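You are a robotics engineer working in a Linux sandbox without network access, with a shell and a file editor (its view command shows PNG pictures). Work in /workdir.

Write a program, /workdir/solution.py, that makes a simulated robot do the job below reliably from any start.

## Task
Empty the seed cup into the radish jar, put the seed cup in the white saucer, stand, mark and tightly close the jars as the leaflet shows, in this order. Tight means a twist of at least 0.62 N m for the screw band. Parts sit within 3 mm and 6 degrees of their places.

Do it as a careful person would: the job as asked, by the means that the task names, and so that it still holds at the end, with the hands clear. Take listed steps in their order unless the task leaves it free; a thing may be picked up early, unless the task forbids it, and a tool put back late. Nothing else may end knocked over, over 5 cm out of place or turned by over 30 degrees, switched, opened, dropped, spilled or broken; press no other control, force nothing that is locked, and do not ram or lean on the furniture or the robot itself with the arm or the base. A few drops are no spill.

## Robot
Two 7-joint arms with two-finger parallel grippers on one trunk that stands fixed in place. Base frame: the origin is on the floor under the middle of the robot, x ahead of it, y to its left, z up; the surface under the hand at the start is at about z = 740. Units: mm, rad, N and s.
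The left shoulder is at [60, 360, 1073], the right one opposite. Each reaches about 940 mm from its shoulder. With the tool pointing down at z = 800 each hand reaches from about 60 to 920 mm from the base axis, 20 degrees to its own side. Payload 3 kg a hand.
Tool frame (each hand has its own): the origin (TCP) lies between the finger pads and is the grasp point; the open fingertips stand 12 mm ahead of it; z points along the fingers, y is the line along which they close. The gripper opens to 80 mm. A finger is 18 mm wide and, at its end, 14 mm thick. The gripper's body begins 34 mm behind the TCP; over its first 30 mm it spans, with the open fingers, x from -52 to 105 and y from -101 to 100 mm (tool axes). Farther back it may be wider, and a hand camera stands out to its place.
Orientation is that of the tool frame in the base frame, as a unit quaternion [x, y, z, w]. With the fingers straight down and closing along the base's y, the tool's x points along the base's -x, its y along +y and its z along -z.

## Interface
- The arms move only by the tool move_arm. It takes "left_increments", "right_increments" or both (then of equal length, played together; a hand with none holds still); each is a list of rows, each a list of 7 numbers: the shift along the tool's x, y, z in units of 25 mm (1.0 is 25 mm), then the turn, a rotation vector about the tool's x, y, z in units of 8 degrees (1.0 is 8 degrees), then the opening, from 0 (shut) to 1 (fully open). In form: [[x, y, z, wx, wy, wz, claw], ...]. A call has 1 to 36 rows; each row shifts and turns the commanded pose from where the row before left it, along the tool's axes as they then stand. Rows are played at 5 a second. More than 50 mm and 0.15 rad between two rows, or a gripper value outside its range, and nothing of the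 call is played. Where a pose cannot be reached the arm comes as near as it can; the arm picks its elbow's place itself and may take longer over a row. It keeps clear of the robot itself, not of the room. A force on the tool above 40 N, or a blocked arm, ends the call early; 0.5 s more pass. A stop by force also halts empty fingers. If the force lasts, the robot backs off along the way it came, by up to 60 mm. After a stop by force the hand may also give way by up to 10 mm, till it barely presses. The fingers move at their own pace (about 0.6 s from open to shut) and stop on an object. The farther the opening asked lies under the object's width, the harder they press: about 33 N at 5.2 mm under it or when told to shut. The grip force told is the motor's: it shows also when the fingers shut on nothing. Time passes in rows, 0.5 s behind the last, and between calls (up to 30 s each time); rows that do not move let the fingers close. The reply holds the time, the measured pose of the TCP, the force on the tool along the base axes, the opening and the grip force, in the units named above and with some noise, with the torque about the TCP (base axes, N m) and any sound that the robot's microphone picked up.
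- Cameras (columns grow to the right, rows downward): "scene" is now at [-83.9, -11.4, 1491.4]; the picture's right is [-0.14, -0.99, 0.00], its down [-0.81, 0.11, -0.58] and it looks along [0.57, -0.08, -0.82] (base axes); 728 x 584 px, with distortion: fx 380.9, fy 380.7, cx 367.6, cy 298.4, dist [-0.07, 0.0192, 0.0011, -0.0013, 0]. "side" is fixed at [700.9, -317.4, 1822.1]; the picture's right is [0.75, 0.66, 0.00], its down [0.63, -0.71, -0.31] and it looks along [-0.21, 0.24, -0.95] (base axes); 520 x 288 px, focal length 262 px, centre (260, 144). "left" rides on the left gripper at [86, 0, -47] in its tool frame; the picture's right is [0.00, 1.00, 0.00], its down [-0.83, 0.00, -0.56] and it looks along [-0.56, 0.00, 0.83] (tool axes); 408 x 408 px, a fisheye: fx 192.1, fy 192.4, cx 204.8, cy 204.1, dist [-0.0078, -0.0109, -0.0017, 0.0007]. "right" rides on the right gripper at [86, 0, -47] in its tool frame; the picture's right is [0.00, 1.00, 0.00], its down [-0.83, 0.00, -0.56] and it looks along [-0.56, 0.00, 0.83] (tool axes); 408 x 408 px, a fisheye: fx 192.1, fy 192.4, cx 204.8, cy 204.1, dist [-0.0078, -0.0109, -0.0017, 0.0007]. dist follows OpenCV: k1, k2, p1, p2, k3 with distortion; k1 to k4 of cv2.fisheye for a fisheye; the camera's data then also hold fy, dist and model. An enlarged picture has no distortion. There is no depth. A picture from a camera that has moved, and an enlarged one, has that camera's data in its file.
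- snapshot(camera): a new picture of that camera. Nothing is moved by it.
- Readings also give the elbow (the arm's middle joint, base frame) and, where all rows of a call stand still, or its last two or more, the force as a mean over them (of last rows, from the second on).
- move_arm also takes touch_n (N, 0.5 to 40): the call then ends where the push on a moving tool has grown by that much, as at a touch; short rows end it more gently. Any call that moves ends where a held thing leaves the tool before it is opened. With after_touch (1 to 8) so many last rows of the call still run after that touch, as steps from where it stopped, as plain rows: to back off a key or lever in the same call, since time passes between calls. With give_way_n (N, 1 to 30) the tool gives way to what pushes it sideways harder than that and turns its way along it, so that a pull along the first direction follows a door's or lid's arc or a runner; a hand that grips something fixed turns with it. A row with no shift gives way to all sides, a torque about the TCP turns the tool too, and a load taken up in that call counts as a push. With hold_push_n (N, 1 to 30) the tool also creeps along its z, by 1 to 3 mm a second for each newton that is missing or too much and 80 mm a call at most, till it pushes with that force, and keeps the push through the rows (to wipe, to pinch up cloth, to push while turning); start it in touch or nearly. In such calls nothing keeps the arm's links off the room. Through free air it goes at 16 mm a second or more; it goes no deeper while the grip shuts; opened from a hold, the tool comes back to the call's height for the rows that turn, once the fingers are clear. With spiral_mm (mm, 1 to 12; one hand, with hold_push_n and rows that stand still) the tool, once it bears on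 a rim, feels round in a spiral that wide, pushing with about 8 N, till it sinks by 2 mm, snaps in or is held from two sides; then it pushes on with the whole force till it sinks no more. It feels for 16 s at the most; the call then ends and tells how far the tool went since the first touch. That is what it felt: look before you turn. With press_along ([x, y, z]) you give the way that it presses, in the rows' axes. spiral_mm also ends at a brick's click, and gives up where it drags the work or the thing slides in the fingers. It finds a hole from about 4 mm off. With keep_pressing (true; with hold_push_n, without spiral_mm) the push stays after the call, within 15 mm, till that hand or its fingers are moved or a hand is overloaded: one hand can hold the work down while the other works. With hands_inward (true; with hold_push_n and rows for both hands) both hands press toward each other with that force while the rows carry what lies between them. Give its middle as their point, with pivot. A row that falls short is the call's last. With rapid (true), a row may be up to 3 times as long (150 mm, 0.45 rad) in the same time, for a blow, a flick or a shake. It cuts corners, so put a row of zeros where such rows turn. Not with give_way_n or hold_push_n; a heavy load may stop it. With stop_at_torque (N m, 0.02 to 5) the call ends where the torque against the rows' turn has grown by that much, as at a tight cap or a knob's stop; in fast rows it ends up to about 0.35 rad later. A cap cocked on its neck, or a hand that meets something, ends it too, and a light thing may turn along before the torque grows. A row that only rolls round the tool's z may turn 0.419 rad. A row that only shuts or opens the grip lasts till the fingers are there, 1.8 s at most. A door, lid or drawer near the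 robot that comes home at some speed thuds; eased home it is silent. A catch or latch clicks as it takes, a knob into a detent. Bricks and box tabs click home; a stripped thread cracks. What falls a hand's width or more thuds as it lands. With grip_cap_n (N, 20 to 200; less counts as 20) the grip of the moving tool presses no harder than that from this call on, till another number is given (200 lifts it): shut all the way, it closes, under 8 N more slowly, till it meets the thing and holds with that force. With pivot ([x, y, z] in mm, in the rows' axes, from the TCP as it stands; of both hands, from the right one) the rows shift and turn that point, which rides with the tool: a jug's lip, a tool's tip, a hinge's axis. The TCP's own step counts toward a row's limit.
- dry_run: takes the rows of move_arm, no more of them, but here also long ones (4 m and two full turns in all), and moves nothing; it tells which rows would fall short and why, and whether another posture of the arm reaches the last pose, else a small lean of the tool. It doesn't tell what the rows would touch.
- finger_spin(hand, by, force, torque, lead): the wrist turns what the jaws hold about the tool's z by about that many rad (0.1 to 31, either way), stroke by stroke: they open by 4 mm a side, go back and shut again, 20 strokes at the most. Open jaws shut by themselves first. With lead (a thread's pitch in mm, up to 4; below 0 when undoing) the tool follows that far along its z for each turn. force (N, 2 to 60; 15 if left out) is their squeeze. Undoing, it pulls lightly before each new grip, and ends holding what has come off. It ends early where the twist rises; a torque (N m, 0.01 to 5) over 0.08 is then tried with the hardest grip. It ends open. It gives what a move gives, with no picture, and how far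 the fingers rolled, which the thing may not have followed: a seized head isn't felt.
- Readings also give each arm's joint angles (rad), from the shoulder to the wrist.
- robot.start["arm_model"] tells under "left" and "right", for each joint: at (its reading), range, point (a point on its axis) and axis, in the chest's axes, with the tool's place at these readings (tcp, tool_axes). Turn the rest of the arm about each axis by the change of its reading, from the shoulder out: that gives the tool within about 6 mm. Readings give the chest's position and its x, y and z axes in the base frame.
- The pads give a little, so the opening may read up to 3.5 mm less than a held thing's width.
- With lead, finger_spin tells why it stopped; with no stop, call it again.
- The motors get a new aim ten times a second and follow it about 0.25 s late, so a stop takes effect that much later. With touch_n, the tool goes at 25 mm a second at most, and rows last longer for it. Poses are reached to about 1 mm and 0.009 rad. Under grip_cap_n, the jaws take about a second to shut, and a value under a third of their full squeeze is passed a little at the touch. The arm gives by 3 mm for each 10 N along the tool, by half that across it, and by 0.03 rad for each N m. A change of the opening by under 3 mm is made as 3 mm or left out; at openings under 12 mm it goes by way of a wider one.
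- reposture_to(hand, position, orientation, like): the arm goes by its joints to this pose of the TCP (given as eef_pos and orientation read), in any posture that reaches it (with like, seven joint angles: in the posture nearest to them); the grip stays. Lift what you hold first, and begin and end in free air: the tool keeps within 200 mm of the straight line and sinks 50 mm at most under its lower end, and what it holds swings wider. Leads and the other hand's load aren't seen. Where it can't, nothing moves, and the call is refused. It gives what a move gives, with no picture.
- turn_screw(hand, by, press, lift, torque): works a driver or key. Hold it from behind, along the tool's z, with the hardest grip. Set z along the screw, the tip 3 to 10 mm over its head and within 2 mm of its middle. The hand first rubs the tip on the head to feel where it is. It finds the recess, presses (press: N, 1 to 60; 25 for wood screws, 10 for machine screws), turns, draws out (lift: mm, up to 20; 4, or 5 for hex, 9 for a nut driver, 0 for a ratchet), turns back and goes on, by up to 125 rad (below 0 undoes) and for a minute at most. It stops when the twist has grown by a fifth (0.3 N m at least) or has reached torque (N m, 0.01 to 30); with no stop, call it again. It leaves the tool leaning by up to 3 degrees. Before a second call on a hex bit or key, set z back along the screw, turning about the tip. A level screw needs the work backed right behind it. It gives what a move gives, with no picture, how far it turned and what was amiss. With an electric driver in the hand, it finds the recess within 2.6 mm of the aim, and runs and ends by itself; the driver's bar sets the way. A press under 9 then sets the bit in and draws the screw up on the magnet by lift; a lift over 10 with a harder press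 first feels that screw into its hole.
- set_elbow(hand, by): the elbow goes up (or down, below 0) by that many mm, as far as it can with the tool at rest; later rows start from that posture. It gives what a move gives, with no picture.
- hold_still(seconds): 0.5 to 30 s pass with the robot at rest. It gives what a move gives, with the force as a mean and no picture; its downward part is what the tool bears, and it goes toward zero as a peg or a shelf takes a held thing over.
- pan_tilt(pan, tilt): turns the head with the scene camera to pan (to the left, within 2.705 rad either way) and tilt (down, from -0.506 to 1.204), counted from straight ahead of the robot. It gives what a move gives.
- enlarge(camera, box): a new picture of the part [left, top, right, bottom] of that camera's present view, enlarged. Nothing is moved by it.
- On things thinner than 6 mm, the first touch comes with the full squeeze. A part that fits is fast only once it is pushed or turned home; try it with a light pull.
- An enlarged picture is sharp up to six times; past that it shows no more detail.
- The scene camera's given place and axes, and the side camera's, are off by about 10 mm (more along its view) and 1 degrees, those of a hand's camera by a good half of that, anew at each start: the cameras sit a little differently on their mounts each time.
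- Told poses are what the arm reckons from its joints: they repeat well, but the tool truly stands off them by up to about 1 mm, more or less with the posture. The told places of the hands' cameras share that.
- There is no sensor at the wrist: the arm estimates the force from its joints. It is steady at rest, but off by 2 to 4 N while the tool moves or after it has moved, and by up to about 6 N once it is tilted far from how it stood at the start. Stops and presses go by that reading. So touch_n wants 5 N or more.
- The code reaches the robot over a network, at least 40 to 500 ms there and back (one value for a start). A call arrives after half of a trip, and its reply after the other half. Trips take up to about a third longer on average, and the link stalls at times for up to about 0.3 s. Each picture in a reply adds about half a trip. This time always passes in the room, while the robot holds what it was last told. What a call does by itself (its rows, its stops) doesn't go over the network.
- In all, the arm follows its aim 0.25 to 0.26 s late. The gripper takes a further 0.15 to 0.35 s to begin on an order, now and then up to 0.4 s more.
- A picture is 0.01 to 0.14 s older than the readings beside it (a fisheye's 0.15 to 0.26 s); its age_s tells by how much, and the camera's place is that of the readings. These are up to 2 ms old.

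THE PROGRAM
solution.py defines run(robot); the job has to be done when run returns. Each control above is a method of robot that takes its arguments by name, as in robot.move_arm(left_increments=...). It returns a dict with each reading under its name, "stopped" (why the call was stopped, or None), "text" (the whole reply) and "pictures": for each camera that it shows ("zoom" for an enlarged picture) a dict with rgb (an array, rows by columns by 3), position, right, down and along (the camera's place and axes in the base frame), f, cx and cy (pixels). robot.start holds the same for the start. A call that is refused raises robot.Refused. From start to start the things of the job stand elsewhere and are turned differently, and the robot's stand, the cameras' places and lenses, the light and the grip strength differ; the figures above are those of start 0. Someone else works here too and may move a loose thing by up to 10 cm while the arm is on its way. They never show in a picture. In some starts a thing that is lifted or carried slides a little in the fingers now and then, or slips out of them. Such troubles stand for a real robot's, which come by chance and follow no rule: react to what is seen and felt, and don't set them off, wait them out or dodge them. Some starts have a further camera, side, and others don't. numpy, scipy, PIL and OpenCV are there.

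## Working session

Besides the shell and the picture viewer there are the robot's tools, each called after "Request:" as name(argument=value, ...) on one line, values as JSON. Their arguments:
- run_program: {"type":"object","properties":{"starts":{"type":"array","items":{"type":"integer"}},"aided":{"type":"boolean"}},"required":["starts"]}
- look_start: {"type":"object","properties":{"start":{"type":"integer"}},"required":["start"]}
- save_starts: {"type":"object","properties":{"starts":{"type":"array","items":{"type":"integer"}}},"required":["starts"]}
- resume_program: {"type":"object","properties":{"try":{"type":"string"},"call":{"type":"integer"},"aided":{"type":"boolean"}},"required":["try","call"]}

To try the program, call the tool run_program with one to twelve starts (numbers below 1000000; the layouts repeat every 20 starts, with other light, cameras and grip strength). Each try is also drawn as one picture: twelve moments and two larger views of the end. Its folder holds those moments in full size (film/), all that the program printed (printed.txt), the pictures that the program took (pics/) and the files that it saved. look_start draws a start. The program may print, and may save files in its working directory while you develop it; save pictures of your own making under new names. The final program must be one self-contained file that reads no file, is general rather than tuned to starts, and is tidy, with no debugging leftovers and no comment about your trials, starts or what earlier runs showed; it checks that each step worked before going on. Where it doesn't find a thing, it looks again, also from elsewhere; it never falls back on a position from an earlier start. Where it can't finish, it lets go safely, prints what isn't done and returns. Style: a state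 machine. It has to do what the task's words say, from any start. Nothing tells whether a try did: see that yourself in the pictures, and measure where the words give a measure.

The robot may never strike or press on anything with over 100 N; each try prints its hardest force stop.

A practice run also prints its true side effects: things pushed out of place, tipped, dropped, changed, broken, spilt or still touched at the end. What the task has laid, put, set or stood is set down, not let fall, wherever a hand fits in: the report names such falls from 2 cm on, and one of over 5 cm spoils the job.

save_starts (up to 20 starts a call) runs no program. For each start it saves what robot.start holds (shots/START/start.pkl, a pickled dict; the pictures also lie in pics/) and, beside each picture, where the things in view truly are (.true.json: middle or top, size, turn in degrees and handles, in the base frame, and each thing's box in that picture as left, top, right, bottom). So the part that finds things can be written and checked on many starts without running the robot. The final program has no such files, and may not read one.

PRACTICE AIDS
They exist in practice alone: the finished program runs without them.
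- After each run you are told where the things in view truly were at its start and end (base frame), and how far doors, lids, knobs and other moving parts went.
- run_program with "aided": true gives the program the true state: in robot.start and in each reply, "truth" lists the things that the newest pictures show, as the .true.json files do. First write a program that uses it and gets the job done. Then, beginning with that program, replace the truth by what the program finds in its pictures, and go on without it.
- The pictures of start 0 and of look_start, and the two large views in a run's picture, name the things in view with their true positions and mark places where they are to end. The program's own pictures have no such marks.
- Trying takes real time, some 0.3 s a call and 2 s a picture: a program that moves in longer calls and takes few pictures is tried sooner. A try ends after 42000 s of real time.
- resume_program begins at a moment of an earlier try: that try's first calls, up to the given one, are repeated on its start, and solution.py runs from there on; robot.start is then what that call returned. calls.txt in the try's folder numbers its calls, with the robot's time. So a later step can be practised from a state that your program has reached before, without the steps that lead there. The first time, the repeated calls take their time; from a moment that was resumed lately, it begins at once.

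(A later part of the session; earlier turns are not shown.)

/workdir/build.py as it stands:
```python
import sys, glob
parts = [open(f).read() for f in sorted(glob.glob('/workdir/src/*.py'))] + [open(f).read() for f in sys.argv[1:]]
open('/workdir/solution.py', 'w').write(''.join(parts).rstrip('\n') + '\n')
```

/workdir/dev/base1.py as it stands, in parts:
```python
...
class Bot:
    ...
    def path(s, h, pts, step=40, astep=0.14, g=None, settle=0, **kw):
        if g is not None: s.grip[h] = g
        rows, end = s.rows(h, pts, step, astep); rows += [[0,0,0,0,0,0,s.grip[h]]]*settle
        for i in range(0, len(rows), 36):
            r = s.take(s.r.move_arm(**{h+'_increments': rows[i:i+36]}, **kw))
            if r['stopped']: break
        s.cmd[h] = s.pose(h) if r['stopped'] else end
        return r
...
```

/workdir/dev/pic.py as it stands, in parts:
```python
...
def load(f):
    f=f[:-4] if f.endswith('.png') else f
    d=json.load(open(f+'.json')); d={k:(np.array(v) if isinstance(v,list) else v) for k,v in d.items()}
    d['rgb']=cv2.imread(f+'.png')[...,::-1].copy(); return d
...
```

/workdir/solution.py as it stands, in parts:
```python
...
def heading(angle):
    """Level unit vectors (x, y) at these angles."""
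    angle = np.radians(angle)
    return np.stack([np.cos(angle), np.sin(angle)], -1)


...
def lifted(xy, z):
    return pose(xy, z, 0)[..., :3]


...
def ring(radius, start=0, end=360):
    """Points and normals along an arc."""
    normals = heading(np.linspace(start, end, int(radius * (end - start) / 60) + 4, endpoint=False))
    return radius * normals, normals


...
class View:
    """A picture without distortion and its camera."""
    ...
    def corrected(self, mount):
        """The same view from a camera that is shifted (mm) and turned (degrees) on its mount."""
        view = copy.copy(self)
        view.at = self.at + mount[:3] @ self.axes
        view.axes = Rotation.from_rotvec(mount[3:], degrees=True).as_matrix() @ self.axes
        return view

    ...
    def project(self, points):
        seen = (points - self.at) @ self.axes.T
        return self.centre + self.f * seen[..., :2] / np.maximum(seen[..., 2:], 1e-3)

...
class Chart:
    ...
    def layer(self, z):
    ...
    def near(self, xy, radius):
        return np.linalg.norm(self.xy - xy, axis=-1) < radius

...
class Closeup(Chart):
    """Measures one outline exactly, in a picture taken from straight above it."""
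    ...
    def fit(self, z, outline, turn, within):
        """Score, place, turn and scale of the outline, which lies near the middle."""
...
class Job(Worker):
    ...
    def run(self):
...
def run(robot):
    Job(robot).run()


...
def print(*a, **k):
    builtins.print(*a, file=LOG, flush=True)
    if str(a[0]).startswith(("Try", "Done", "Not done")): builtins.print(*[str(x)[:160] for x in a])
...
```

```bash
cd /workdir; cut -c1-170 runs/019_start47/log.txt | grep -v "sight" ; echo ------; cut -c1-170 runs/019_start48/log.txt; echo -----; cut -c1-170 runs/019_start45/log.txt | head -40
```

```text
[0 0s] find the things
[7 8s] set up the left camera
[19 38s]   mount [7.79, 0.2, -8.03, -0.25, -0.12, -0.14]
[19 38s] empty the seed cup into the radish jar
[40 81s]    took cup yaw -165 own [-1.4  0.4] dz -7.0 tilt 0 gap 38.7 grip 16.6
[50 114s]   seed left 0.19246031746031747
[57 140s]   seed left 0.12103174603174603
[64 165s]   seed left 0.14325396825396824
Trying to empty the seed cup into the radish jar: seed is left in the cup
[70 178s]    over cup yaw -165 own [-0.8 -0.1] dz -6.7 tilt 0 gap 38.7 grip 16.3
[71 184s]    landed [0.9 0.5 0.1] 
[78 194s] empty the seed cup into the radish jar
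[98 244s]    took cup yaw -165 own [-0.7 -0.1] dz -7.0 tilt 0 gap 38.7 grip 16.9
[108 278s]   seed left 0.16984126984126985
[115 303s]   seed left 0.17261904761904762
[122 328s]   seed left 0.12142857142857143
Trying to empty the seed cup into the radish jar: seed is left in the cup
[129 343s]    over cup yaw -165 own [-0.5  0. ] dz -6.8 tilt 1 gap 38.7 grip 16.7
[130 349s]    landed [1.2 0.4 0.2] 
[137 359s] empty the seed cup into the radish jar
[157 410s]    took cup yaw -165 own [-1.1 -0.2] dz -7.5 tilt 0 gap 38.7 grip 16.2
[167 443s]   seed left 0.05119047619047619
[174 469s]   seed left 0.00992063492063492
[174 469s] put the seed cup in the saucer
[184 487s]    over cup yaw -150 own [-0.3  0.3] dz -6.8 tilt 0 gap 38.7 grip 17.2
[185 490s]    landed [-0.4 -0.1  0.5] 
[191 498s] set up the right camera
[204 520s]   mount [-3.9, 9.58, -15.83, -0.54, -0.1, -0.08]
[204 520s] bring the stand within reach
[226 577s]    landed [0.4 0.6 5. ] 
Trying to bring the stand within reach: the stand stops 5 mm over its seat
[233 596s]    landed [ 0.3 -0.3  5.1] 
[239 604s] bring the stand within reach
[260 669s]    landed [-0.1  0.2  0.7] 
[265 675s] stand the radish jar
[278 694s]    took radish jar yaw -90 own [-0.3  0.3] dz -48.1 tilt 0 gap 48.3 grip 25.9
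[287 711s]    over radish jar yaw -90 own [-0.4  0. ] dz -48.4 tilt 0 gap 48.3 grip 26.3
[288 717s]    landed [ 0.7 -0.1  2.4] 
[293 722s] stand the mung jar
[307 742s]    took mung jar yaw -90 own [-1.   0.2] dz -48.2 tilt 0 gap 47.7 grip 25.7
[316 760s]    over mung jar yaw -45 own [-1.4  0.3] dz -47.6 tilt 0 gap 47.7 grip 25.2
[317 766s]    landed [ 0.5 -0.4  2.2] 
[322 771s] stand the lentil jar
[335 791s]    took lentil jar yaw -45 own [-0.2 -0.5] dz -46.6 tilt 0 gap 48.6 grip 27.3
[344 807s]    over lentil jar yaw -135 own [ 0.1 -0.5] dz -47.1 tilt 0 gap 48.6 grip 26.3
[345 813s]    landed [-0.1  0.5  1.7] 
[350 819s] put a screen on the radish jar
[365 844s]    took screen yaw 45 own [0.4 0.2] dz -11.4 tilt 0 gap 47.4 grip 16.6
[374 858s]    over screen yaw 45 own [ 0.2 -0.4] dz -11.2 tilt 0 gap 47.4 grip 17.3
[375 862s]    landed [ 0.4 -0.1 -0.1] 
[380 867s] put a screen on the mung jar
[394 891s]    took screen yaw 30 own [0.7 0.3] dz -12.5 tilt 0 gap 47.4 grip 16.6
[403 906s]    over screen yaw 30 own [-0.2  0.4] dz -11.8 tilt 0 gap 47.4 grip 17.2
[404 910s]    landed [0.3 0.6 0.4] 
[409 915s] put a screen on the lentil jar
[423 940s]    took screen yaw 0 own [1.3 0.2] dz -11.0 tilt 0 gap 47.4 grip 16.7
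[432 953s]    over screen yaw -45 own [ 1.2 -0.5] dz -11.2 tilt 0 gap 47.4 grip 16.8
[433 957s]    landed [-0.3  0.3 -0.2] 
[438 963s] put a band on the radish jar
[452 984s]    took band yaw -30 own [ 0.3 -0.2] dz -8.1 tilt 0 gap 54.7 grip 27.7
[462 1003s]    over band yaw 220 own [0.1 0.1] dz -8.5 tilt 0 gap 54.7 grip 28.1
[463 1006s]    landed [ 0.4  0.5 11.5] 
[468 1013s]    landed [1.1 1.4 5.3] 
[473 1020s]    landed [ 2.4  2.4 12.4] 
[478 1027s]    landed [2.1 1.4 5.3] 
[483 1034s]    landed [ 1.3  3.2 12.1] 
[488 1040s]    landed [ 0.6  1.7 12.1] 
[493 1048s]    landed [1.6 0.9 0.1] 
[498 1060s]   stroke 852.0 848.8 True
[508 1078s]   stroke 848.8 846.2 True
[518 1097s]   stroke 846.2 846.0 False
[521 1100s] put a band on the mung jar
[535 1122s]    took band yaw 195 own [ 0.1 -0.7] dz -7.0 tilt 0 gap 55.4 grip 28.1
[544 1135s]    over band yaw 215 own [-0.6 -0. ] dz -6.3 tilt 0 gap 55.4 grip 28.3
[545 1137s]    landed [-0.2  0.3 11. ] 
[550 1144s]    landed [ 1.4  1.2 11.2] 
[555 1152s]    landed [-1.1 -0.3  4.1] 
[560 1161s]    landed [-1.4 -1.1 -1.1] 
[565 1173s]   stroke 852.0 848.9 True
[575 1192s]   stroke 848.9 846.0 True
[585 1210s]   stroke 846.0 846.0 False
[588 1214s] put a band on the lentil jar
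[602 1236s]    took band yaw 105 own [0.  0.1] dz -6.6 tilt 0 gap 54.7 grip 27.9
   [603] heard: thud
   [603] stopped: stopped in row 9 (right hand): the held thing left the tool; the commanded pose is now the measured one
Trying to put a band on the lentil jar: the right hand was stopped in row 9 (right hand): the held thing left the tool; the commanded pose is now the measured one
[611 1249s] put a band on the lentil jar
[625 1274s]    took band yaw 30 own [ 0.5 -0.2] dz -7.7 tilt 0 gap 55.0 grip 28.0
[634 1290s]    over band yaw 211 own [0.6 0.1] dz -7.8 tilt 0 gap 55.0 grip 28.6
[635 1295s]    landed [ 0.7  1.2 -0.6] 
[640 1307s]   stroke 852.0 848.6 True
[650 1326s]   stroke 848.6 846.0 True
[660 1345s]   stroke 846.0 846.0 False
[663 1348s] mark the radish jar
[681 1381s]    took radish marker yaw 182 own [-0.1  0.3] dz -15.3 tilt 0 gap 44.2 grip 18.6
[687 1394s]    over radish marker yaw 89 own [ 0.1 -0.1] dz -15.2 tilt 0 gap 44.2 grip 19.0
[688 1400s]    landed [-0.1  0.  -0.3] 
[693 1406s] mark the mung jar
[709 1431s]    took mung marker yaw 1 own [ 0.5 -0.6] dz -16.6 tilt 0 gap 44.2 grip 16.1
[715 1444s]    over mung marker yaw 89 own [ 1.4 -0.1] dz -16.3 tilt 1 gap 44.2 grip 17.2
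[716 1450s]    landed [ 0.8 -0.1  0.6] 
[721 1456s] mark the lentil jar
[737 1481s]    took lentil marker yaw 182 own [-1.  -0.6] dz -15.9 tilt 0 gap 44.2 grip 16.3
[743 1494s]    over lentil marker yaw 89 own [-0.   0.3] dz -16.0 tilt 0 gap 44.2 grip 17.0
[744 1501s]    landed [0.1 0.1 0.3] 
[749 1507s] tighten the radish jar
[763 1525s]    took band yaw 135 own [-0.1  0.3] dz -6.2 tilt 0 gap 55.4 grip 28.3
[805 1576s]   twist 0.84 grip 28.0 25.5 5/4 5/3 5/2 5/2 4/1 4/1 6/5 9/7 10/8 9/6 9/6 8/6 9/7 8/6 5/5 7/5 5/5 7/5 7/6 6/4 6/5 5/4 5/3 4/2 3/1 4/2 8/4 9/7 9/7 7/5
[814 1594s]    over band yaw 135 own [-2.4 -0.1] dz -6.7 tilt 1 gap 55.4 grip 27.8
[815 1597s]    landed [-0.7  0.3 18.8] 
[820 1604s]    landed [ 0.1 -0.5 19.8] 
[825 1611s]    landed [-1.3  1.1 18.4] 
[829 1620s]    landed [-2.2  2.   1.1] 
The radish jar's band took 0.84 N m.
[834 1626s] tighten the mung jar
[847 1642s]    took band yaw 135 own [-0.5  0.2] dz -6.5 tilt 0 gap 55.4 grip 27.8
[866 1670s]   twist 0.91 grip 25.8 28.6 5/1 6/4 6/5 6/4 5/4 5/3 7/4 10/6
[876 1689s]    over band yaw 135 own [0.5 0.2] dz -6.9 tilt 0 gap 54.7 grip 26.1
[877 1695s]    landed [-0.  -0.2  0.6] 
The mung jar's band took 0.91 N m.
[882 1701s] tighten the lentil jar
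[896 1718s]    took band yaw 135 own [0.  0.1] dz -6.9 tilt 0 gap 54.7 grip 27.9
[911 1743s]   twist 0.92 grip 27.7 28.0 4/2 7/5 9/8
[921 1761s]    over band yaw 135 own [-1.2 -0.2] dz -7.1 tilt 0 gap 54.7 grip 28.3
[922 1767s]    landed [-0.2  0.3  0.1] 
The lentil jar's band took 0.92 N m.
[927 1773s] check the radish marker
[930 1777s] check the mung marker
[933 1780s] check the lentil marker
[936 1783s] check the seed cup
[941 1791s] take the hands away
Done.
[943 1796s] end
------
[0 0s] find the things
[8 10s] set up the left camera
[20 42s]   mount [-1.98, 4.25, -4.22, 0.04, 0.3, 0.18]
[20 42s] empty the seed cup into the radish jar
[25 61s]   sight jar h 195 aside 1 score 0.90 [820.8 350.8] moved [ 0.3 -4.1] dz -2.9 err [0.8 0.8] tilt 0
[31 69s]   sight jar h 75 aside 84 score 0.37 [821.9 350.6] moved [ 1.1 -0.3] dz -7.0 err [1.9 0.6] tilt 0
[36 77s]    took radish jar yaw -105 own [0.7 0.3] dz -47.1 tilt 0 gap 49.0 grip 27.4
[42 90s]    over radish jar yaw -105 own [ 1.6 -0.1] dz -47.3 tilt 0 gap 49.0 grip 27.9
[43 94s]    landed [ 0.1 -0.6  1.8] 
[48 100s]   sight jar h 194 aside 1 score 0.90 [719.8 279.7] moved [-0.2 -0.3] dz 0.9 err [0.8 1.7] tilt 0
[51 104s]   sight cup h 195 aside 0 score 0.90 [590.7 160.3] moved [-4.6 -7.3] dz 1.1 err [0.7 1.3] tilt 0
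[54 108s]   sight cup h 196 aside 1 score 0.89 [590.7 160.3] moved [-0.  0.] dz 0.1 err [0.7 1.3] tilt 0
[63 137s]   sight cup h 120 aside 14 score 0.86 [590.2 160.6] moved [-0.5  0.3] dz 0.4 err [0.2 1.6] tilt 0
[68 145s]    took cup yaw 135 own [-1. -0.] dz -6.8 tilt 0 gap 38.8 grip 16.9
[72 162s]   sight jar h 134 aside 19 score 0.50 [719.3 278.6] moved [-0.5 -1. ] dz -1.9 err [0.3 0.6] tilt 0
[79 192s]   seed left 0.0
[79 192s] put the seed cup in the saucer
[82 197s]   sight saucer h 209 aside 2 score 0.89 [665.5 381.3] moved [0.2 0.1] dz -0.4 err [0.5 1.3] tilt None
[89 218s]   sight saucer h 119 aside 14 score 0.65 [664.5 380.8] moved [-1.1 -0.5] dz -1.4 err [-0.5  0.8] tilt None
[90 218s]    over cup yaw 150 own [-1.   0.1] dz -7.7 tilt 0 gap 38.8 grip 16.9
[91 222s]    landed [-0.3  0.3  0.3] 
[96 230s]   sight cup h 195 aside 1 score 0.87 [666.2 382.2] moved [0.7 0.9] dz 0.2 err [0.2 1.2] tilt 0
[97 230s]   sight saucer h 218 aside 1 score 0.87 [665.2 381.4] moved [-1.1 -0.8] dz -0.2 err [0.2 1.4] tilt None
[97 230s] set up the right camera
[109 252s]   mount [-1.5, 2.13, -7.9, 0.59, 0.53, 0.38]
[109 252s] bring the stand within reach
[121 292s]   sight jar h 194 aside 1 score 0.82 [611.2   7.7] moved [-5.9 -0.4] dz -3.0 err [0.2 0.7] tilt 0
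[127 300s]   sight jar h 75 aside 83 score 0.40 [613.1   7.6] moved [ 1.9 -0.1] dz -0.2 err [2.1 0.6] tilt 0
[132 308s]    took lentil jar yaw -60 own [ 0.8 -0. ] dz -46.9 tilt 0 gap 49.0 grip 27.2
[138 323s]    over lentil jar yaw -90 own [ 1.2 -0.8] dz -46.9 tilt 0 gap 49.0 grip 27.6
[139 327s]    landed [-0.1  0.1  1.7] 
[156 365s]    landed [0.1 0.3 0.8] 
Trying to bring the stand within reach: the stand is not within reach yet
[167 381s] bring the stand within reach
[170 396s] stand the radish jar
[173 401s]   sight jar h 195 aside 1 score 0.91 [719.9 279.6] moved [ 0.1 -0. ] dz 0.9 err [0.9 1.6] tilt 0
[178 408s]   sight jar h 75 aside 84 score 0.43 [718.7 271.5] moved [-1.3 -8.1] dz -5.1 err [-0.3 -6.5] tilt 0
[181 412s]   sight jar h 195 aside 1 score 0.91 [719.8 279.7] moved [-0.2  0.1] dz 0.8 err [0.8 1.7] tilt 0
[189 428s]    took radish jar yaw -105 own [1.1 0.2] dz -47.7 tilt 0 gap 49.0 grip 28.0
[192 434s]   sight well h 270 aside 1 score 0.83 [676.9 117.5] moved [ 1.3 -0.6] dz 0.8 err None tilt None
[196 443s]    over radish jar yaw -105 own [ 0.6 -0. ] dz -46.9 tilt 0 gap 49.0 grip 27.8
[197 449s]    landed [ 0.4 -0.4  1.6] 
[202 455s]   sight jar h 195 aside 1 score 0.87 [677.  117.2] moved [ 0.1 -0.4] dz 1.8 err [0.  1.2] tilt 0
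[202 455s] stand the mung jar
[205 460s]   sight jar h 195 aside 0 score 0.85 [776.1 451.8] moved [-2.8 -0.4] dz 2.8 err [1.1 1.8] tilt 0
[211 468s]   sight jar h 74 aside 84 score 0.41 [776.3 450.9] moved [ 0.2 -0.9] dz -0.3 err [1.3 0.9] tilt 0
[216 475s]    took mung jar yaw -105 own [1.3 0.2] dz -47.7 tilt 0 gap 48.0 grip 27.3
[219 483s]   sight well h 269 aside 1 score 0.84 [699.   34.4] moved [ 0.5 -0.8] dz 0.6 err None tilt None
[225 494s]    over mung jar yaw -105 own [1.2 0. ] dz -59.7 tilt 0 gap 47.4 grip 26.0
[226 498s]    landed [-0.   0.1 13.9] 
[231 507s]    landed [ 0.9 -1.8 14.4] 
[236 515s]    landed [ 1.2  1.9 13.9] 
[241 524s]    landed [-0.8 -1.5 14.4] 
[246 532s]    landed [-0.4  2.  14. ] 
[251 541s]    landed [-2.1 -0.3 14.4] 
[256 548s]    landed [ 2.1  0.7 22.9] 
[261 555s]    landed [-0.1 -3.5 14.9] 
[266 564s]    landed [ 0.6  3.1 14.3] 
[271 573s]    landed [-1.9 -2.4 14.8] 
[276 581s]    landed [ 2.6  3.6 14.9] 
[281 589s]    landed [-2.6  1.3 20. ] 
[286 597s]    landed [-1.5  4.  14.8] 
[291 605s]    landed [-1.7 -4.4 15.7] 
[296 613s]    landed [ 2.   5.  15.5] 
[301 622s]    landed [ 2.7 -2.1 15. ] 
[306 630s]    landed [ 0.2  4.9 15.5] 
[311 638s]    landed [-3.8 -1.7 15.4] 
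[316 647s]    landed [ 2.1 -3.4 15.7] 
[321 655s]    landed [ 4.1  1.4 15.4] 
[326 664s]    landed [-0.  -5.2 16.2] 
[331 672s]    landed [-4.2 -3.6 18.2] 
[336 679s]    landed [ 3.8 -0.5 17.3] 
[341 687s]    landed [ 1.2  6.6 18.1] 
[346 693s]    landed [-5.   0.3 23.4] 
   [348] stopped: stopped in row 1 (left hand): the held thing left the tool; the commanded pose is now the measured one
Trying to stand the mung jar: the left hand was stopped in row 1 (left hand): the held thing left the tool; the commanded pose is now the measured one
[354 703s] stand the mung jar
[357 714s]   sight jar h 195 aside 0 score 0.81 [697.8  34.7] moved [-15.5  -1.4] dz 9.0 err [-0.2  0.7] tilt 0
[360 718s]   sight jar h 195 aside 0 score 0.89 [698.   34.9] moved [0.2 0.2] dz 13.1 err [-0.   0.9] tilt 0
Trying to stand the mung jar: the mung jar has moved
[365 725s] stand the mung jar
[368 735s]   sight jar h 194 aside 0 score 0.81 [698.1  34.5] moved [-15.1  -1.7] dz 9.2 err [0.1 0.5] tilt 0
[371 738s]   sight jar h 194 aside 1 score 0.89 [697.9  34.7] moved [-0.2  0.2] dz 13.3 err [-0.1  0.7] tilt 0
Trying to stand the mung jar: the mung jar has moved
[376 746s] stand the mung jar
[379 756s]   sight jar h 193 aside 0 score 0.81 [697.9  34.4] moved [-15.4  -1.8] dz 9.1 err [-0.1  0.4] tilt 0
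[382 760s]   sight jar h 193 aside 0 score 0.89 [698.   34.9] moved [0.1 0.5] dz 13.2 err [-0.   0.9] tilt 0
Trying to stand the mung jar: the mung jar has moved
[387 767s] stand the mung jar
[390 778s]   sight jar h 193 aside 0 score 0.81 [698.   34.4] moved [-15.3  -1.7] dz 9.2 err [-0.   0.4] tilt 0
[393 782s]   sight jar h 193 aside 1 score 0.89 [698.   34.8] moved [0.  0.3] dz 13.0 err [-0.   0.8] tilt 0
Trying to stand the mung jar: the mung jar has moved
Not done: stand the mung jar; stand the lentil jar; put a screen on the radish jar; put a screen on the mung jar; put a screen on the lentil jar; put a band on the radish
[397 790s] end
-----
[0 0s] find the things
[8 10s] set up the left camera
[20 43s]   mount [-0.84, 5.66, -12.29, 0.54, 0.05, -0.08]
[20 43s] empty the seed cup into the radish jar
[23 47s]   sight jar h 195 aside 1 score 0.84 [632.5 295.2] moved [-9.4 -1. ] dz -3.7 err [ 0.5 -0.8] tilt 0
[26 51s]   sight jar h 195 aside 1 score 0.90 [632.2 294.9] moved [-0.4 -0.3] dz -2.4 err [ 0.2 -1.1] tilt 0
[29 55s]   sight cup h 195 aside 0 score 0.90 [574.5 100. ] moved [-3.7  4.4] dz 0.6 err [ 0.5 -1. ] tilt 0
[39 84s]   sight cup h 128 aside 10 score 0.87 [574.7  99.8] moved [ 0.2 -0.2] dz -1.0 err [ 0.7 -1.2] tilt 0
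[44 92s]    took cup yaw -60 own [-1.5 -0. ] dz -7.0 tilt 0 gap 38.5 grip 16.9
[47 98s]   sight jar h 142 aside 24 score 0.51 [632.8 295.5] moved [0.7 0.6] dz -5.2 err [ 0.8 -0.5] tilt 0
[54 125s]   seed left 0.21428571428571427
[61 151s]   seed left 0.2642857142857143
[68 177s]   seed left 0.2357142857142857
Trying to empty the seed cup into the radish jar: seed is left in the cup
[73 189s]    over cup yaw -60 own [-1.  0.] dz -7.2 tilt 0 gap 38.5 grip 16.5
[74 195s]    landed [-0.1  1.  -0.3] 
[80 203s] empty the seed cup into the radish jar
[83 217s]   sight jar h 195 aside 1 score 0.89 [633.2 295.4] moved [1.  0.5] dz 0.3 err [ 1.2 -0.6] tilt 0
[86 222s]   sight cup h 195 aside 1 score 0.89 [574.6 101.1] moved [0.  1.1] dz -0.1 err [ 0.6 -0.9] tilt 0
[96 249s]   sight cup h 128 aside 10 score 0.86 [574.8 100.9] moved [ 0.2 -0.2] dz -0.7 err [ 0.8 -1.1] tilt 0
[101 257s]    took cup yaw -60 own [-1.6 -0.6] dz -7.9 tilt 0 gap 38.5 grip 16.6
[104 264s]   sight jar h 143 aside 23 score 0.48 [632.9 295.2] moved [-0.3 -0.1] dz -4.3 err [ 0.9 -0.8] tilt 0
[111 290s]   seed left 0.39404761904761904
[118 316s]   seed left 0.3242063492063492
[125 342s]   seed left 0.41944444444444445
Trying to empty the seed cup into the radish jar: seed is left in the cup
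[132 357s]    over cup yaw -60 own [-1.8  0.1] dz -7.3 tilt 0 gap 38.5 grip 16.8
[133 363s]    landed [0.1 0.7 0.1] 
[139 371s] empty the seed cup into the radish jar
[142 385s]   sight jar h 196 aside 1 score 0.90 [633.3 295.3] moved [ 0.  -0.1] dz 0.5 err [ 1.3 -0.7] tilt 0
[145 390s]   sight cup h 195 aside 2 score 0.88 [574.9 102.1] moved [0.4 0.9] dz 0.5 err [ 0.9 -0.9] tilt 0
[155 417s]   sight cup h 127 aside 10 score 0.87 [574.7 101.6] moved [-0.2 -0.5] dz -0.8 err [ 0.7 -1.4] tilt 0
[160 425s]    took cup yaw -60 own [-1.8  0.2] dz -7.7 tilt 0 gap 38.5 grip 17.1
[163 432s]   sight jar h 142 aside 23 score 0.49 [632.6 295.7] moved [-0.7  0.4] dz -5.1 err [ 0.6 -0.3] tilt 0
[170 458s]   seed left 0.46746031746031746
[177 484s]   seed left 0.39087301587301587
[184 510s]   seed left 0.5071428571428571
Trying to empty the seed cup into the radish jar: seed is left in the cup
[191 524s]    over cup yaw -60 own [-1.4 -0.4] dz -6.5 tilt 0 gap 38.5 grip 17.3
[192 531s]    landed [0.2 0.2 0. ] 
```

```bash
cd /workdir; sed -n 1,95p runs/019_start46/log.txt | cut -c1-150 | grep -v "sight"; grep -n "" runs/019_start46/calls.txt | sed -n '1,3p' | cut -c1-300; ls runs/019_start46 runs/019_start46/film; ls runs
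```

```text
[0 0s] find the things
[8 9s] set up the left camera
[20 38s]   mount [-2.51, 0.76, -4.9, 0.18, -0.15, 0.04]
[20 38s] empty the seed cup into the radish jar
[44 82s]    took cup yaw -120 own [0.7 0.3] dz -7.0 tilt 0 gap 39.6 grip 18.9
[54 113s]   seed left 0.0
[54 113s] put the seed cup in the saucer
[64 133s]    over cup yaw 90 own [0.3 0.2] dz -6.9 tilt 0 gap 39.5 grip 19.0
[65 136s]    landed [ 0.5  1.2 -0.1] 
Trying to put the seed cup in the saucer: the cup is not in the middle of the saucer
[77 153s] put the seed cup in the saucer
[95 188s]    took cup yaw 45 own [-0.8 -0.4] dz -7.1 tilt 0 gap 39.2 grip 17.2
[105 203s]    over cup yaw 45 own [-0.4 -0.3] dz -6.4 tilt 0 gap 39.2 grip 16.8
[106 206s]    landed [ 0.1  0.4 -0.2] 
[112 211s] set up the right camera
[124 230s]   mount [2.38, 0.85, 8.46, 0.28, -0.23, -0.18]
[124 230s] bring the stand within reach
   [143] stopped: stopped in row 5 (left hand): the held thing left the tool; the commanded pose is now the measured one
Trying to bring the stand within reach: the left hand was stopped in row 5 (left hand): the held thing left the tool; the commanded pose is now the me
[149 280s] bring the stand within reach
[169 337s]    landed [-0.2  0.1  0.1] 
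[174 343s] stand the radish jar
[196 374s]    took radish jar yaw 45 own [-1.4  0.1] dz -46.9 tilt 0 gap 49.0 grip 28.7
   [197] stopped: stopped in row 5 (left hand): the held thing left the tool; the commanded pose is now the measured one
Trying to stand the radish jar: the left hand was stopped in row 5 (left hand): the held thing left the tool; the commanded pose is now the measured o
[204 385s] stand the radish jar
[226 428s]    took radish jar yaw -60 own [1.2 0.1] dz -47.5 tilt 0 gap 48.2 grip 29.4
[235 443s]    over radish jar yaw -75 own [-0.1  0.5] dz -46.7 tilt 0 gap 47.6 grip 27.2
[236 448s]    landed [0.3 0.6 2.2] 
[241 454s] stand the mung jar
[255 471s]    took mung jar yaw -75 own [ 0.2 -0.4] dz -47.5 tilt 0 gap 47.7 grip 28.2
[264 488s]    over mung jar yaw -120 own [0.5 0.2] dz -50.3 tilt 0 gap 47.6 grip 27.2
[265 493s]    landed [0.1 0.7 5.4] 
[270 498s] stand the lentil jar
[291 528s]    took lentil jar yaw -120 own [0.9 0.1] dz -47.2 tilt 0 gap 48.4 grip 28.8
[300 544s]    over lentil jar yaw -135 own [ 1.5 -0.5] dz -46.8 tilt 0 gap 48.4 grip 28.5
[301 550s]    landed [ 0.2 -0.5  1.5] 
[306 555s] put a screen on the radish jar
[321 580s]    took screen yaw 30 own [-0.5 -0.5] dz -12.4 tilt 0 gap 47.5 grip 15.7
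[330 594s]    over screen yaw 135 own [-0.6  0.4] dz -12.2 tilt 0 gap 47.5 grip 16.1
[331 598s]    landed [-0.   0.4 -0.2] 
[336 603s] put a screen on the mung jar
[350 625s]    took screen yaw 120 own [-0.1  0. ] dz -12.1 tilt 0 gap 47.5 grip 18.2
[359 638s]    over screen yaw 120 own [ 0.4 -0.3] dz -11.4 tilt 0 gap 47.5 grip 18.4
[360 642s]    landed [-0.  -0.1 -0.5] 
[365 648s] put a screen on the lentil jar
[379 669s]    took screen yaw 120 own [-0.4  0.3] dz -11.2 tilt 0 gap 47.5 grip 17.4
[388 682s]    over screen yaw 120 own [-0.3  0.5] dz -11.2 tilt 0 gap 47.5 grip 17.2
[389 686s]    landed [ 0.6  0.1 -0.5] 
1:1 2.6 s move_arm
2:2 4.1 s reposture_to
3:3 6.8 s move_arm
runs/019_start46:
calls.txt
film
film.png
log.txt
pics
printed.txt
solution.py
views.pkl

runs/019_start46/film:
00_0s.png
01_47s.png
02_111s.png
03_173s.png
04_273s.png
05_398s.png
06_616s.png
07_849s.png
08_1048s.png
09_1225s.png
10_1513s.png
11_1740s.png
002_start0
003_start0
004_start12
005_start2
006_start2
007_start0
008_start2
009_start2
010_start2
011_start2
012_start2
013_start20
013_start21
013_start22
013_start23
014_start2
015_start40
015_start41
015_start43
015_start44
016_start43
017_start44
018_start43
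019_start45
019_start46
019_start47
019_start48
```

```bash
cd /workdir; grep -l "left the tool" runs/*/log.txt runs/*/printed.txt 2>/dev/null; grep -h "left the tool" runs/01[2-8]*/log.txt runs/0*/printed.txt | cut -c1-200 | sort | uniq | head -20; cat dev/pic.py dev/res.py
```

```text
runs/019_start46/log.txt
runs/019_start47/log.txt
runs/019_start48/log.txt
runs/019_start46/printed.txt
runs/019_start47/printed.txt
runs/019_start48/printed.txt
Trying to bring the stand within reach: the left hand was stopped in row 5 (left hand): the held thing left the tool; the commanded pose is now the measured one
Trying to put a band on the lentil jar: the right hand was stopped in row 14 (right hand): the held thing left the tool; the commanded pose is now the measured 
Trying to put a band on the lentil jar: the right hand was stopped in row 9 (right hand): the held thing left the tool; the commanded pose is now the measured o
Trying to stand the mung jar: the left hand was stopped in row 1 (left hand): the held thing left the tool; the commanded pose is now the measured one
Trying to stand the radish jar: the left hand was stopped in row 5 (left hand): the held thing left the tool; the commanded pose is now the measured one
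import json, numpy as np, cv2
np.set_printoptions(precision=2, suppress=True, linewidth=200)
def load(f):
    f=f[:-4] if f.endswith('.png') else f
    d=json.load(open(f+'.json')); d={k:(np.array(v) if isinstance(v,list) else v) for k,v in d.items()}
    d['rgb']=cv2.imread(f+'.png')[...,::-1].copy(); return d
def ray(p,u,v):
    return p['along']+p['right']*(u-p['cx'])/p['f']+p['down']*(v-p['cy'])/p['f']
def onz(p,u,v,z):
    r=ray(p,u,v); return p['position']+r*(z-p['position'][2])/r[2]
def proj(p,X):
    d=np.asarray(X,float)-p['position']; z=d@p['along']
    return np.stack([p['cx']+p['f']*(d@p['right'])/z,p['cy']+p['f']*(d@p['down'])/z],-1)


# ================= dev only: resumed experiments
import pickle, builtins
np.set_printoptions(precision=2, suppress=True, linewidth=200)
class Resumed:
    def __init__(self, robot, layout):
        self._r, self.Refused = robot, robot.Refused
        base = pickle.load(open(f'/workdir/shots/{layout}/start.pkl', 'rb'))
        now = dict(robot.hold_still(seconds=0.5))
        pics = {h: robot.snapshot(camera=h)["pictures"][h] for h in ("left", "right")}
        self.start = {**base, **now, "pictures": pics, "arm_model": base["arm_model"]}
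    def __getattr__(self, name): return getattr(self._r, name)
def truth(robot, hand, kind):
    r = robot.snapshot(camera=hand.name)
    c = [t for t in r.get("truth", []) if t["name"].endswith(kind)]
    if not c: return None
    t = min(c, key=lambda t: np.linalg.norm(np.array((t.get("centre") or t["top"])[:2]) - hand.at[:2]))
    return {k: v for k, v in t.items() if k not in ("size", "name", "box")}
```

```bash
cd /workdir; cat > dev/views.py <<'E'
import pickle, glob, numpy as np, cv2
def views(run):
    out=[]
    with open(f'/workdir/runs/{run}/views.pkl','rb') as f:
        while True:
            try: out.append(pickle.load(f))
            except EOFError: return out
def sheet(items, name, cols, size=240):
    tiles=[]
    for label,rgb in items:
        t=cv2.resize(np.ascontiguousarray(rgb[...,::-1]),(size,size),interpolation=cv2.INTER_AREA)
        cv2.putText(t,label,(3,14),0,0.45,(0,0,0),3); cv2.putText(t,label,(3,14),0,0.45,(255,255,255),1); tiles.append(t)
    while len(tiles)%cols: tiles.append(np.zeros_like(tiles[0]))
    cv2.imwrite(f'/workdir/pics/{name}.png',np.vstack([np.hstack(tiles[k:k+cols]) for k in range(0,len(tiles),cols)]))
E
python3 - <<'E'
import sys; sys.path.insert(0,'dev')
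from views import *
items=[]
for r in (45,46,47,48):
    V=views(f'019_start{r}')
    t=[v for v in V if v['tag']=='took' and v['kind']=='cup'][:1]
    s=[v for v in V if v['tag']=='seed']
    for v in t+s[:1]+s[-1:]: items.append((f"{r} {v['tag']} {v['n']}",v['pic']['rgb']))
sheet(items,'seed',6,260)
E
```

```text
(no output)
```

View /workdir/pics/seed.png

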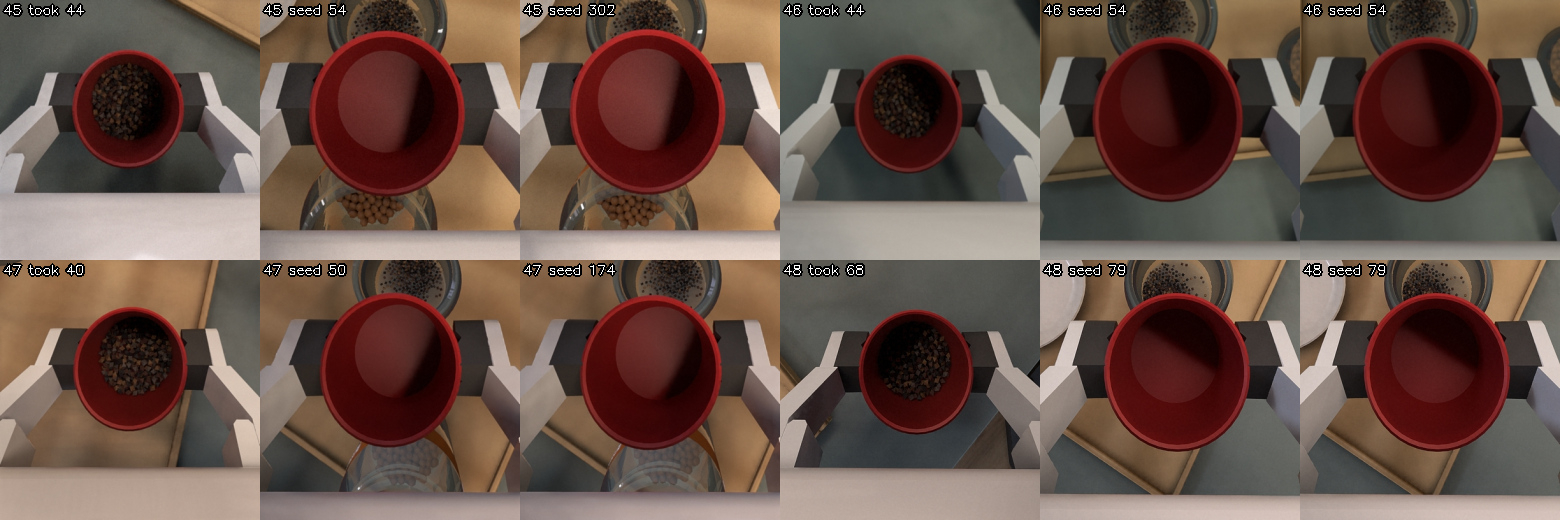

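```bash
cd /workdir; cat > /tmp/t1.py <<'E'
import sys; sys.path.insert(0,'dev'); sys.path.insert(0,'.')
from views import *
import subprocess; subprocess.run('python3 build.py',shell=True)
from solution import *
for r in (45,46,47,48):
    V=views(f'019_start{r}')
    for v in [v for v in V if v['tag']=='took' and v['kind']=='cup'][:1]+[v for v in V if v['tag']=='seed'][::3]:
        view=View(v['pic']).corrected(v['mount']); at=v['at']; foot=at[2]-v['hang']
        ch=Closeup(view,at[:2],20,0.25)
        red=cv2.GaussianBlur(ch.layer(foot+2)[...,0],(0,0),1.0)
        sp=cv2.morphologyEx(red,cv2.MORPH_BLACKHAT,np.ones((21,21),np.uint8))
        m=ch.near(at[:2],12)
        print(r,v['tag'],v['n'],[round(float(np.mean(sp[m]>t)),3) for t in (0.1,0.15,0.2,0.3,0.4)], round(float(sp[m].max()),2))
E
python3 /tmp/t1.py
```

```text
45 took 44 [0.831, 0.775, 0.715, 0.602, 0.496] 1.43
45 seed 54 [0.001, 0.0, 0.0, 0.0, 0.0] 0.16
45 seed 111 [0.005, 0.0, 0.0, 0.0, 0.0] 0.14
45 seed 170 [0.005, 0.0, 0.0, 0.0, 0.0] 0.15
45 seed 229 [0.007, 0.001, 0.0, 0.0, 0.0] 0.26
45 seed 288 [0.0, 0.0, 0.0, 0.0, 0.0] 0.08
46 took 44 [0.842, 0.787, 0.73, 0.607, 0.478] 1.24
46 seed 54 [0.001, 0.0, 0.0, 0.0, 0.0] 0.11
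47 took 40 [0.84, 0.781, 0.718, 0.588, 0.46] 1.44
47 seed 50 [0.088, 0.07, 0.036, 0.016, 0.005] 0.59
47 seed 108 [0.056, 0.034, 0.024, 0.007, 0.003] 0.47
47 seed 167 [0.038, 0.023, 0.013, 0.005, 0.001] 0.44
48 took 68 [0.856, 0.812, 0.768, 0.679, 0.573] 1.54
48 seed 79 [0.001, 0.0, 0.0, 0.0, 0.0] 0.12
```

```bash
cd /workdir; cat > /tmp/t2.py <<'E'
import sys; sys.path.insert(0,'dev'); sys.path.insert(0,'.')
from views import *
from solution import *
items=[]
for r in (45,46,47,48):
    for v in views(f'019_start{r}'):
        if v['tag']=='sight' and v['kind']=='jar':
            view=View(v['pic']).corrected(v['mount'])
            if view.at[2]-v['z']<100:
                rgb=v['pic']['rgb'].copy()
                for rad in (24.9,20.9):
                    for p in view.project(lifted(v['xy']+rad*heading(np.arange(0,360,12)),v['z'])): cv2.circle(rgb,tuple(int(x) for x in p),2,(0,255,0),-1)
                items.append((f"{r} {v['n']}",rgb))
print(len(items), items[0][1].shape)
sheet(items[:12],'obl',4,390)
E
python3 /tmp/t2.py
```

```text
11 (408, 408, 3)
```

View /workdir/pics/obl.png

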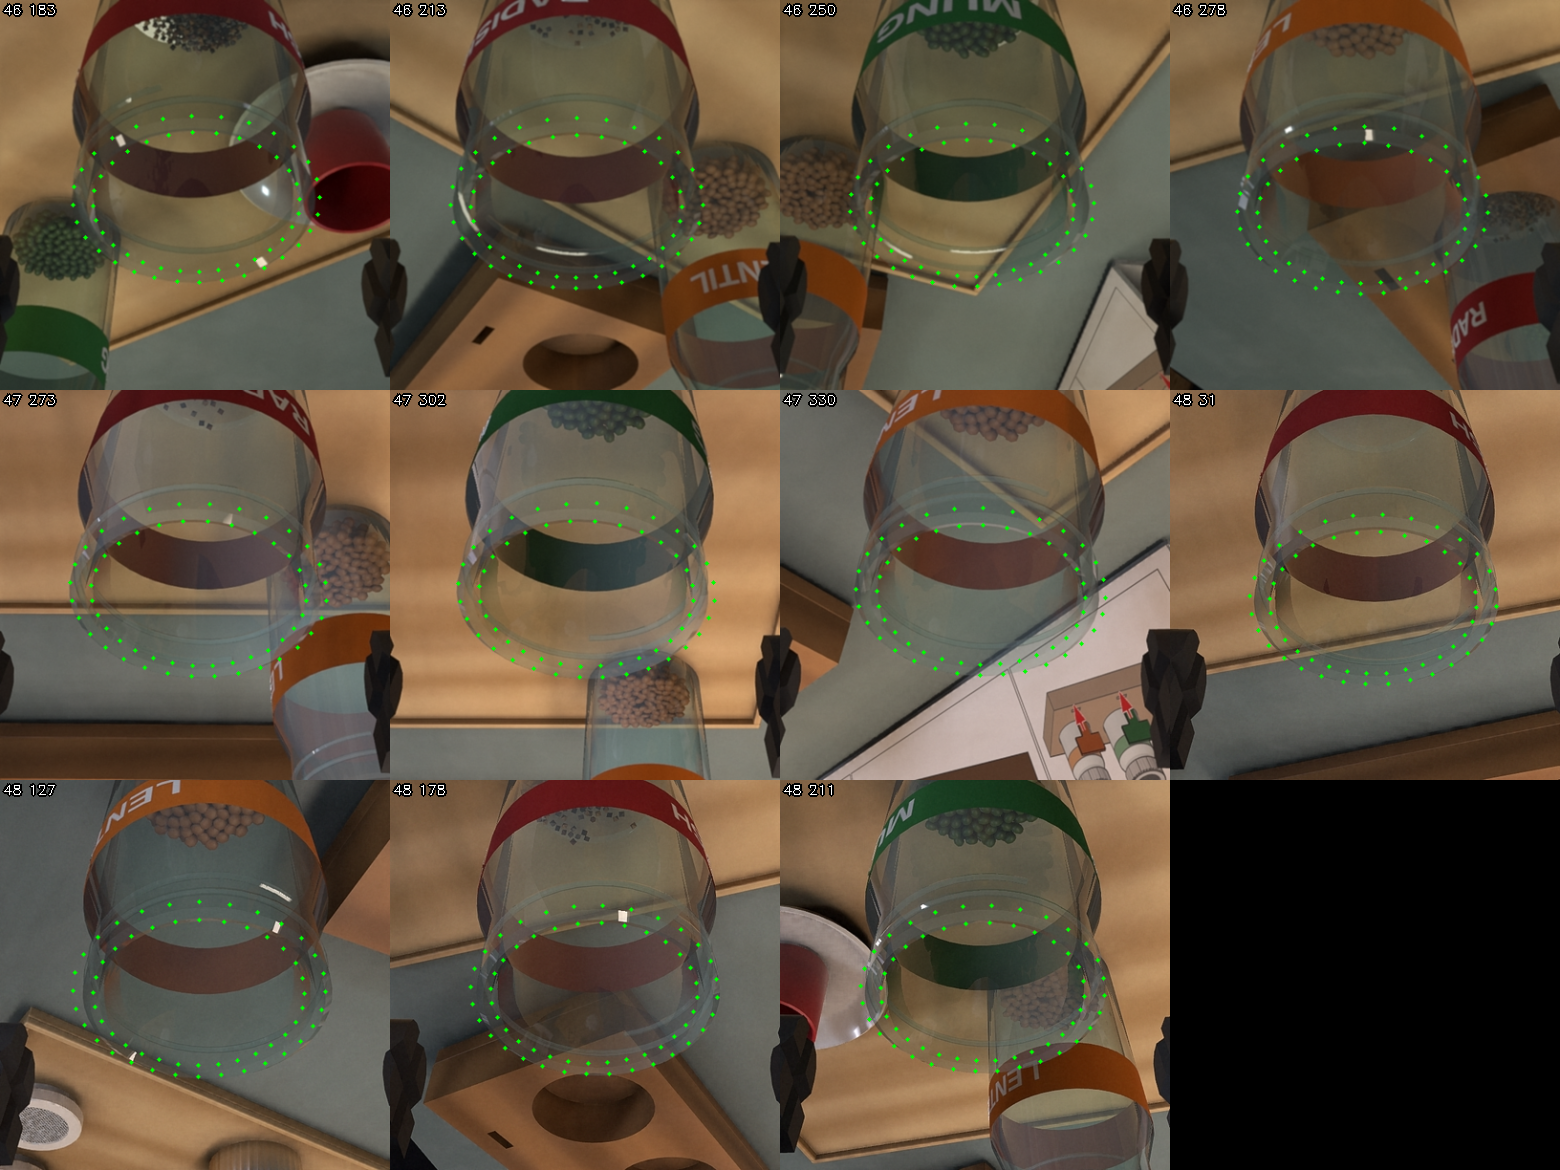

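```bash
cd /workdir; cat > /tmp/t3.py <<'E'
import sys; sys.path.insert(0,'dev'); sys.path.insert(0,'.')
from views import *
from solution import *
for r in (45,46,47,48):
    for v in views(f'019_start{r}'):
        if v['tag']=='sight' and v['kind']=='jar':
            view=View(v['pic']).corrected(v['mount'])
            h=view.at[2]-v['z']
            if h<160:
                out=[]
                for dz in (73,):
                    z=v['z']-105+dz
                    ch=Closeup(view,v['xy'],29+12)
                    s,xy,_,sc=ch.fit(z,ring(29.2),None,8)
                    top=view.at+(lifted(xy,z)-view.at)/sc
                    # score when elsewhere
                    off=[Closeup(view,v['xy']+d,41).fit(z,ring(29.2),None,8)[0] for d in 22*heading(np.arange(0,360,90.))]
                    print(r,v['n'],round(h),round(s,2),(xy-v['xy']).round(1),(top[:2]-v['xy']).round(1),round(top[2]-z,1),np.round(off,2))
E
python3 /tmp/t3.py
```

```text
45 47 142 0.55 [-0.3  5. ] [-0.2  4.8] 1.2 [0.07 0.52 0.09 0.12]
45 104 143 0.51 [-1.4  4.2] [-1.3  3.8] 2.3 [0.07 0.39 0.08 0.13]
45 163 142 0.52 [-1.8  4.6] [-1.7  4.3] 1.8 [0.11 0.41 0.11 0.14]
45 222 143 0.51 [-1.4  4.9] [-1.3  4.6] 1.7 [0.06 0.39 0.1  0.13]
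45 281 142 0.52 [-1.5  5.2] [-1.4  4.9] 1.8 [0.05 0.42 0.09 0.12]
46 47 136 0.53 [-0.9  1.6] [-0.7  2.5] -10.6 [0.46 0.59 0.11 0.13]
46 183 74 0.77 [2.2 1.3] [ 0.2 -0.8] 3.4 [0.06 0.06 0.04 0.46]
46 213 74 0.75 [ 1.5 -2.4] [0.  0.1] 3.4 [0.1  0.59 0.1  0.36]
46 250 73 0.75 [ 0.  -2.3] [-0.7  0.3] 3.1 [0.21 0.2  0.04 0.46]
46 278 73 0.66 [-1.6 -2.2] [-0.3  0.2] 3.2 [0.07 0.45 0.04 0.25]
47 43 139 0.56 [ 1.4 -0.3] [0.9 0.1] -7.4 [0.1  0.14 0.15 0.19]
47 101 140 0.55 [ 0.3 -0.8] [-0.2 -0.4] -6.7 [0.09 0.16 0.17 0.19]
47 160 140 0.55 [ 0.5 -0.5] [-0.1 -0.1] -7.0 [0.09 0.5  0.16 0.18]
47 273 75 0.73 [-1.  -2.9] [-0.8 -0.3] 3.1 [-0.01  0.51  0.07  0.37]
47 302 76 0.77 [-1.  -2.9] [-0.8 -0.2] 3.2 [-0.02  0.52  0.04  0.38]
47 330 75 0.76 [ 1.1 -2.7] [-0.6 -0.6] 3.1 [0.13 0.25 0.3  0.15]
48 31 75 0.76 [-0.1 -2.4] [0.7 0.7] 3.9 [0.48 0.58 0.02 0.41]
48 72 134 0.53 [3.6 0.4] [2.9 0.2] 5.8 [0.43 0.11 0.13 0.15]
48 127 75 0.74 [ 2.9 -1.8] [1.1 1.1] 4.1 [0.03 0.21 0.01 0.31]
48 178 75 0.66 [ 0.  -2.9] [0.7 0.2] 3.8 [ 0.    0.53 -0.03  0.49]
48 211 74 0.67 [-0.3 -2.9] [0.5 0.3] 3.9 [-0.04  0.56  0.01  0.42]
```

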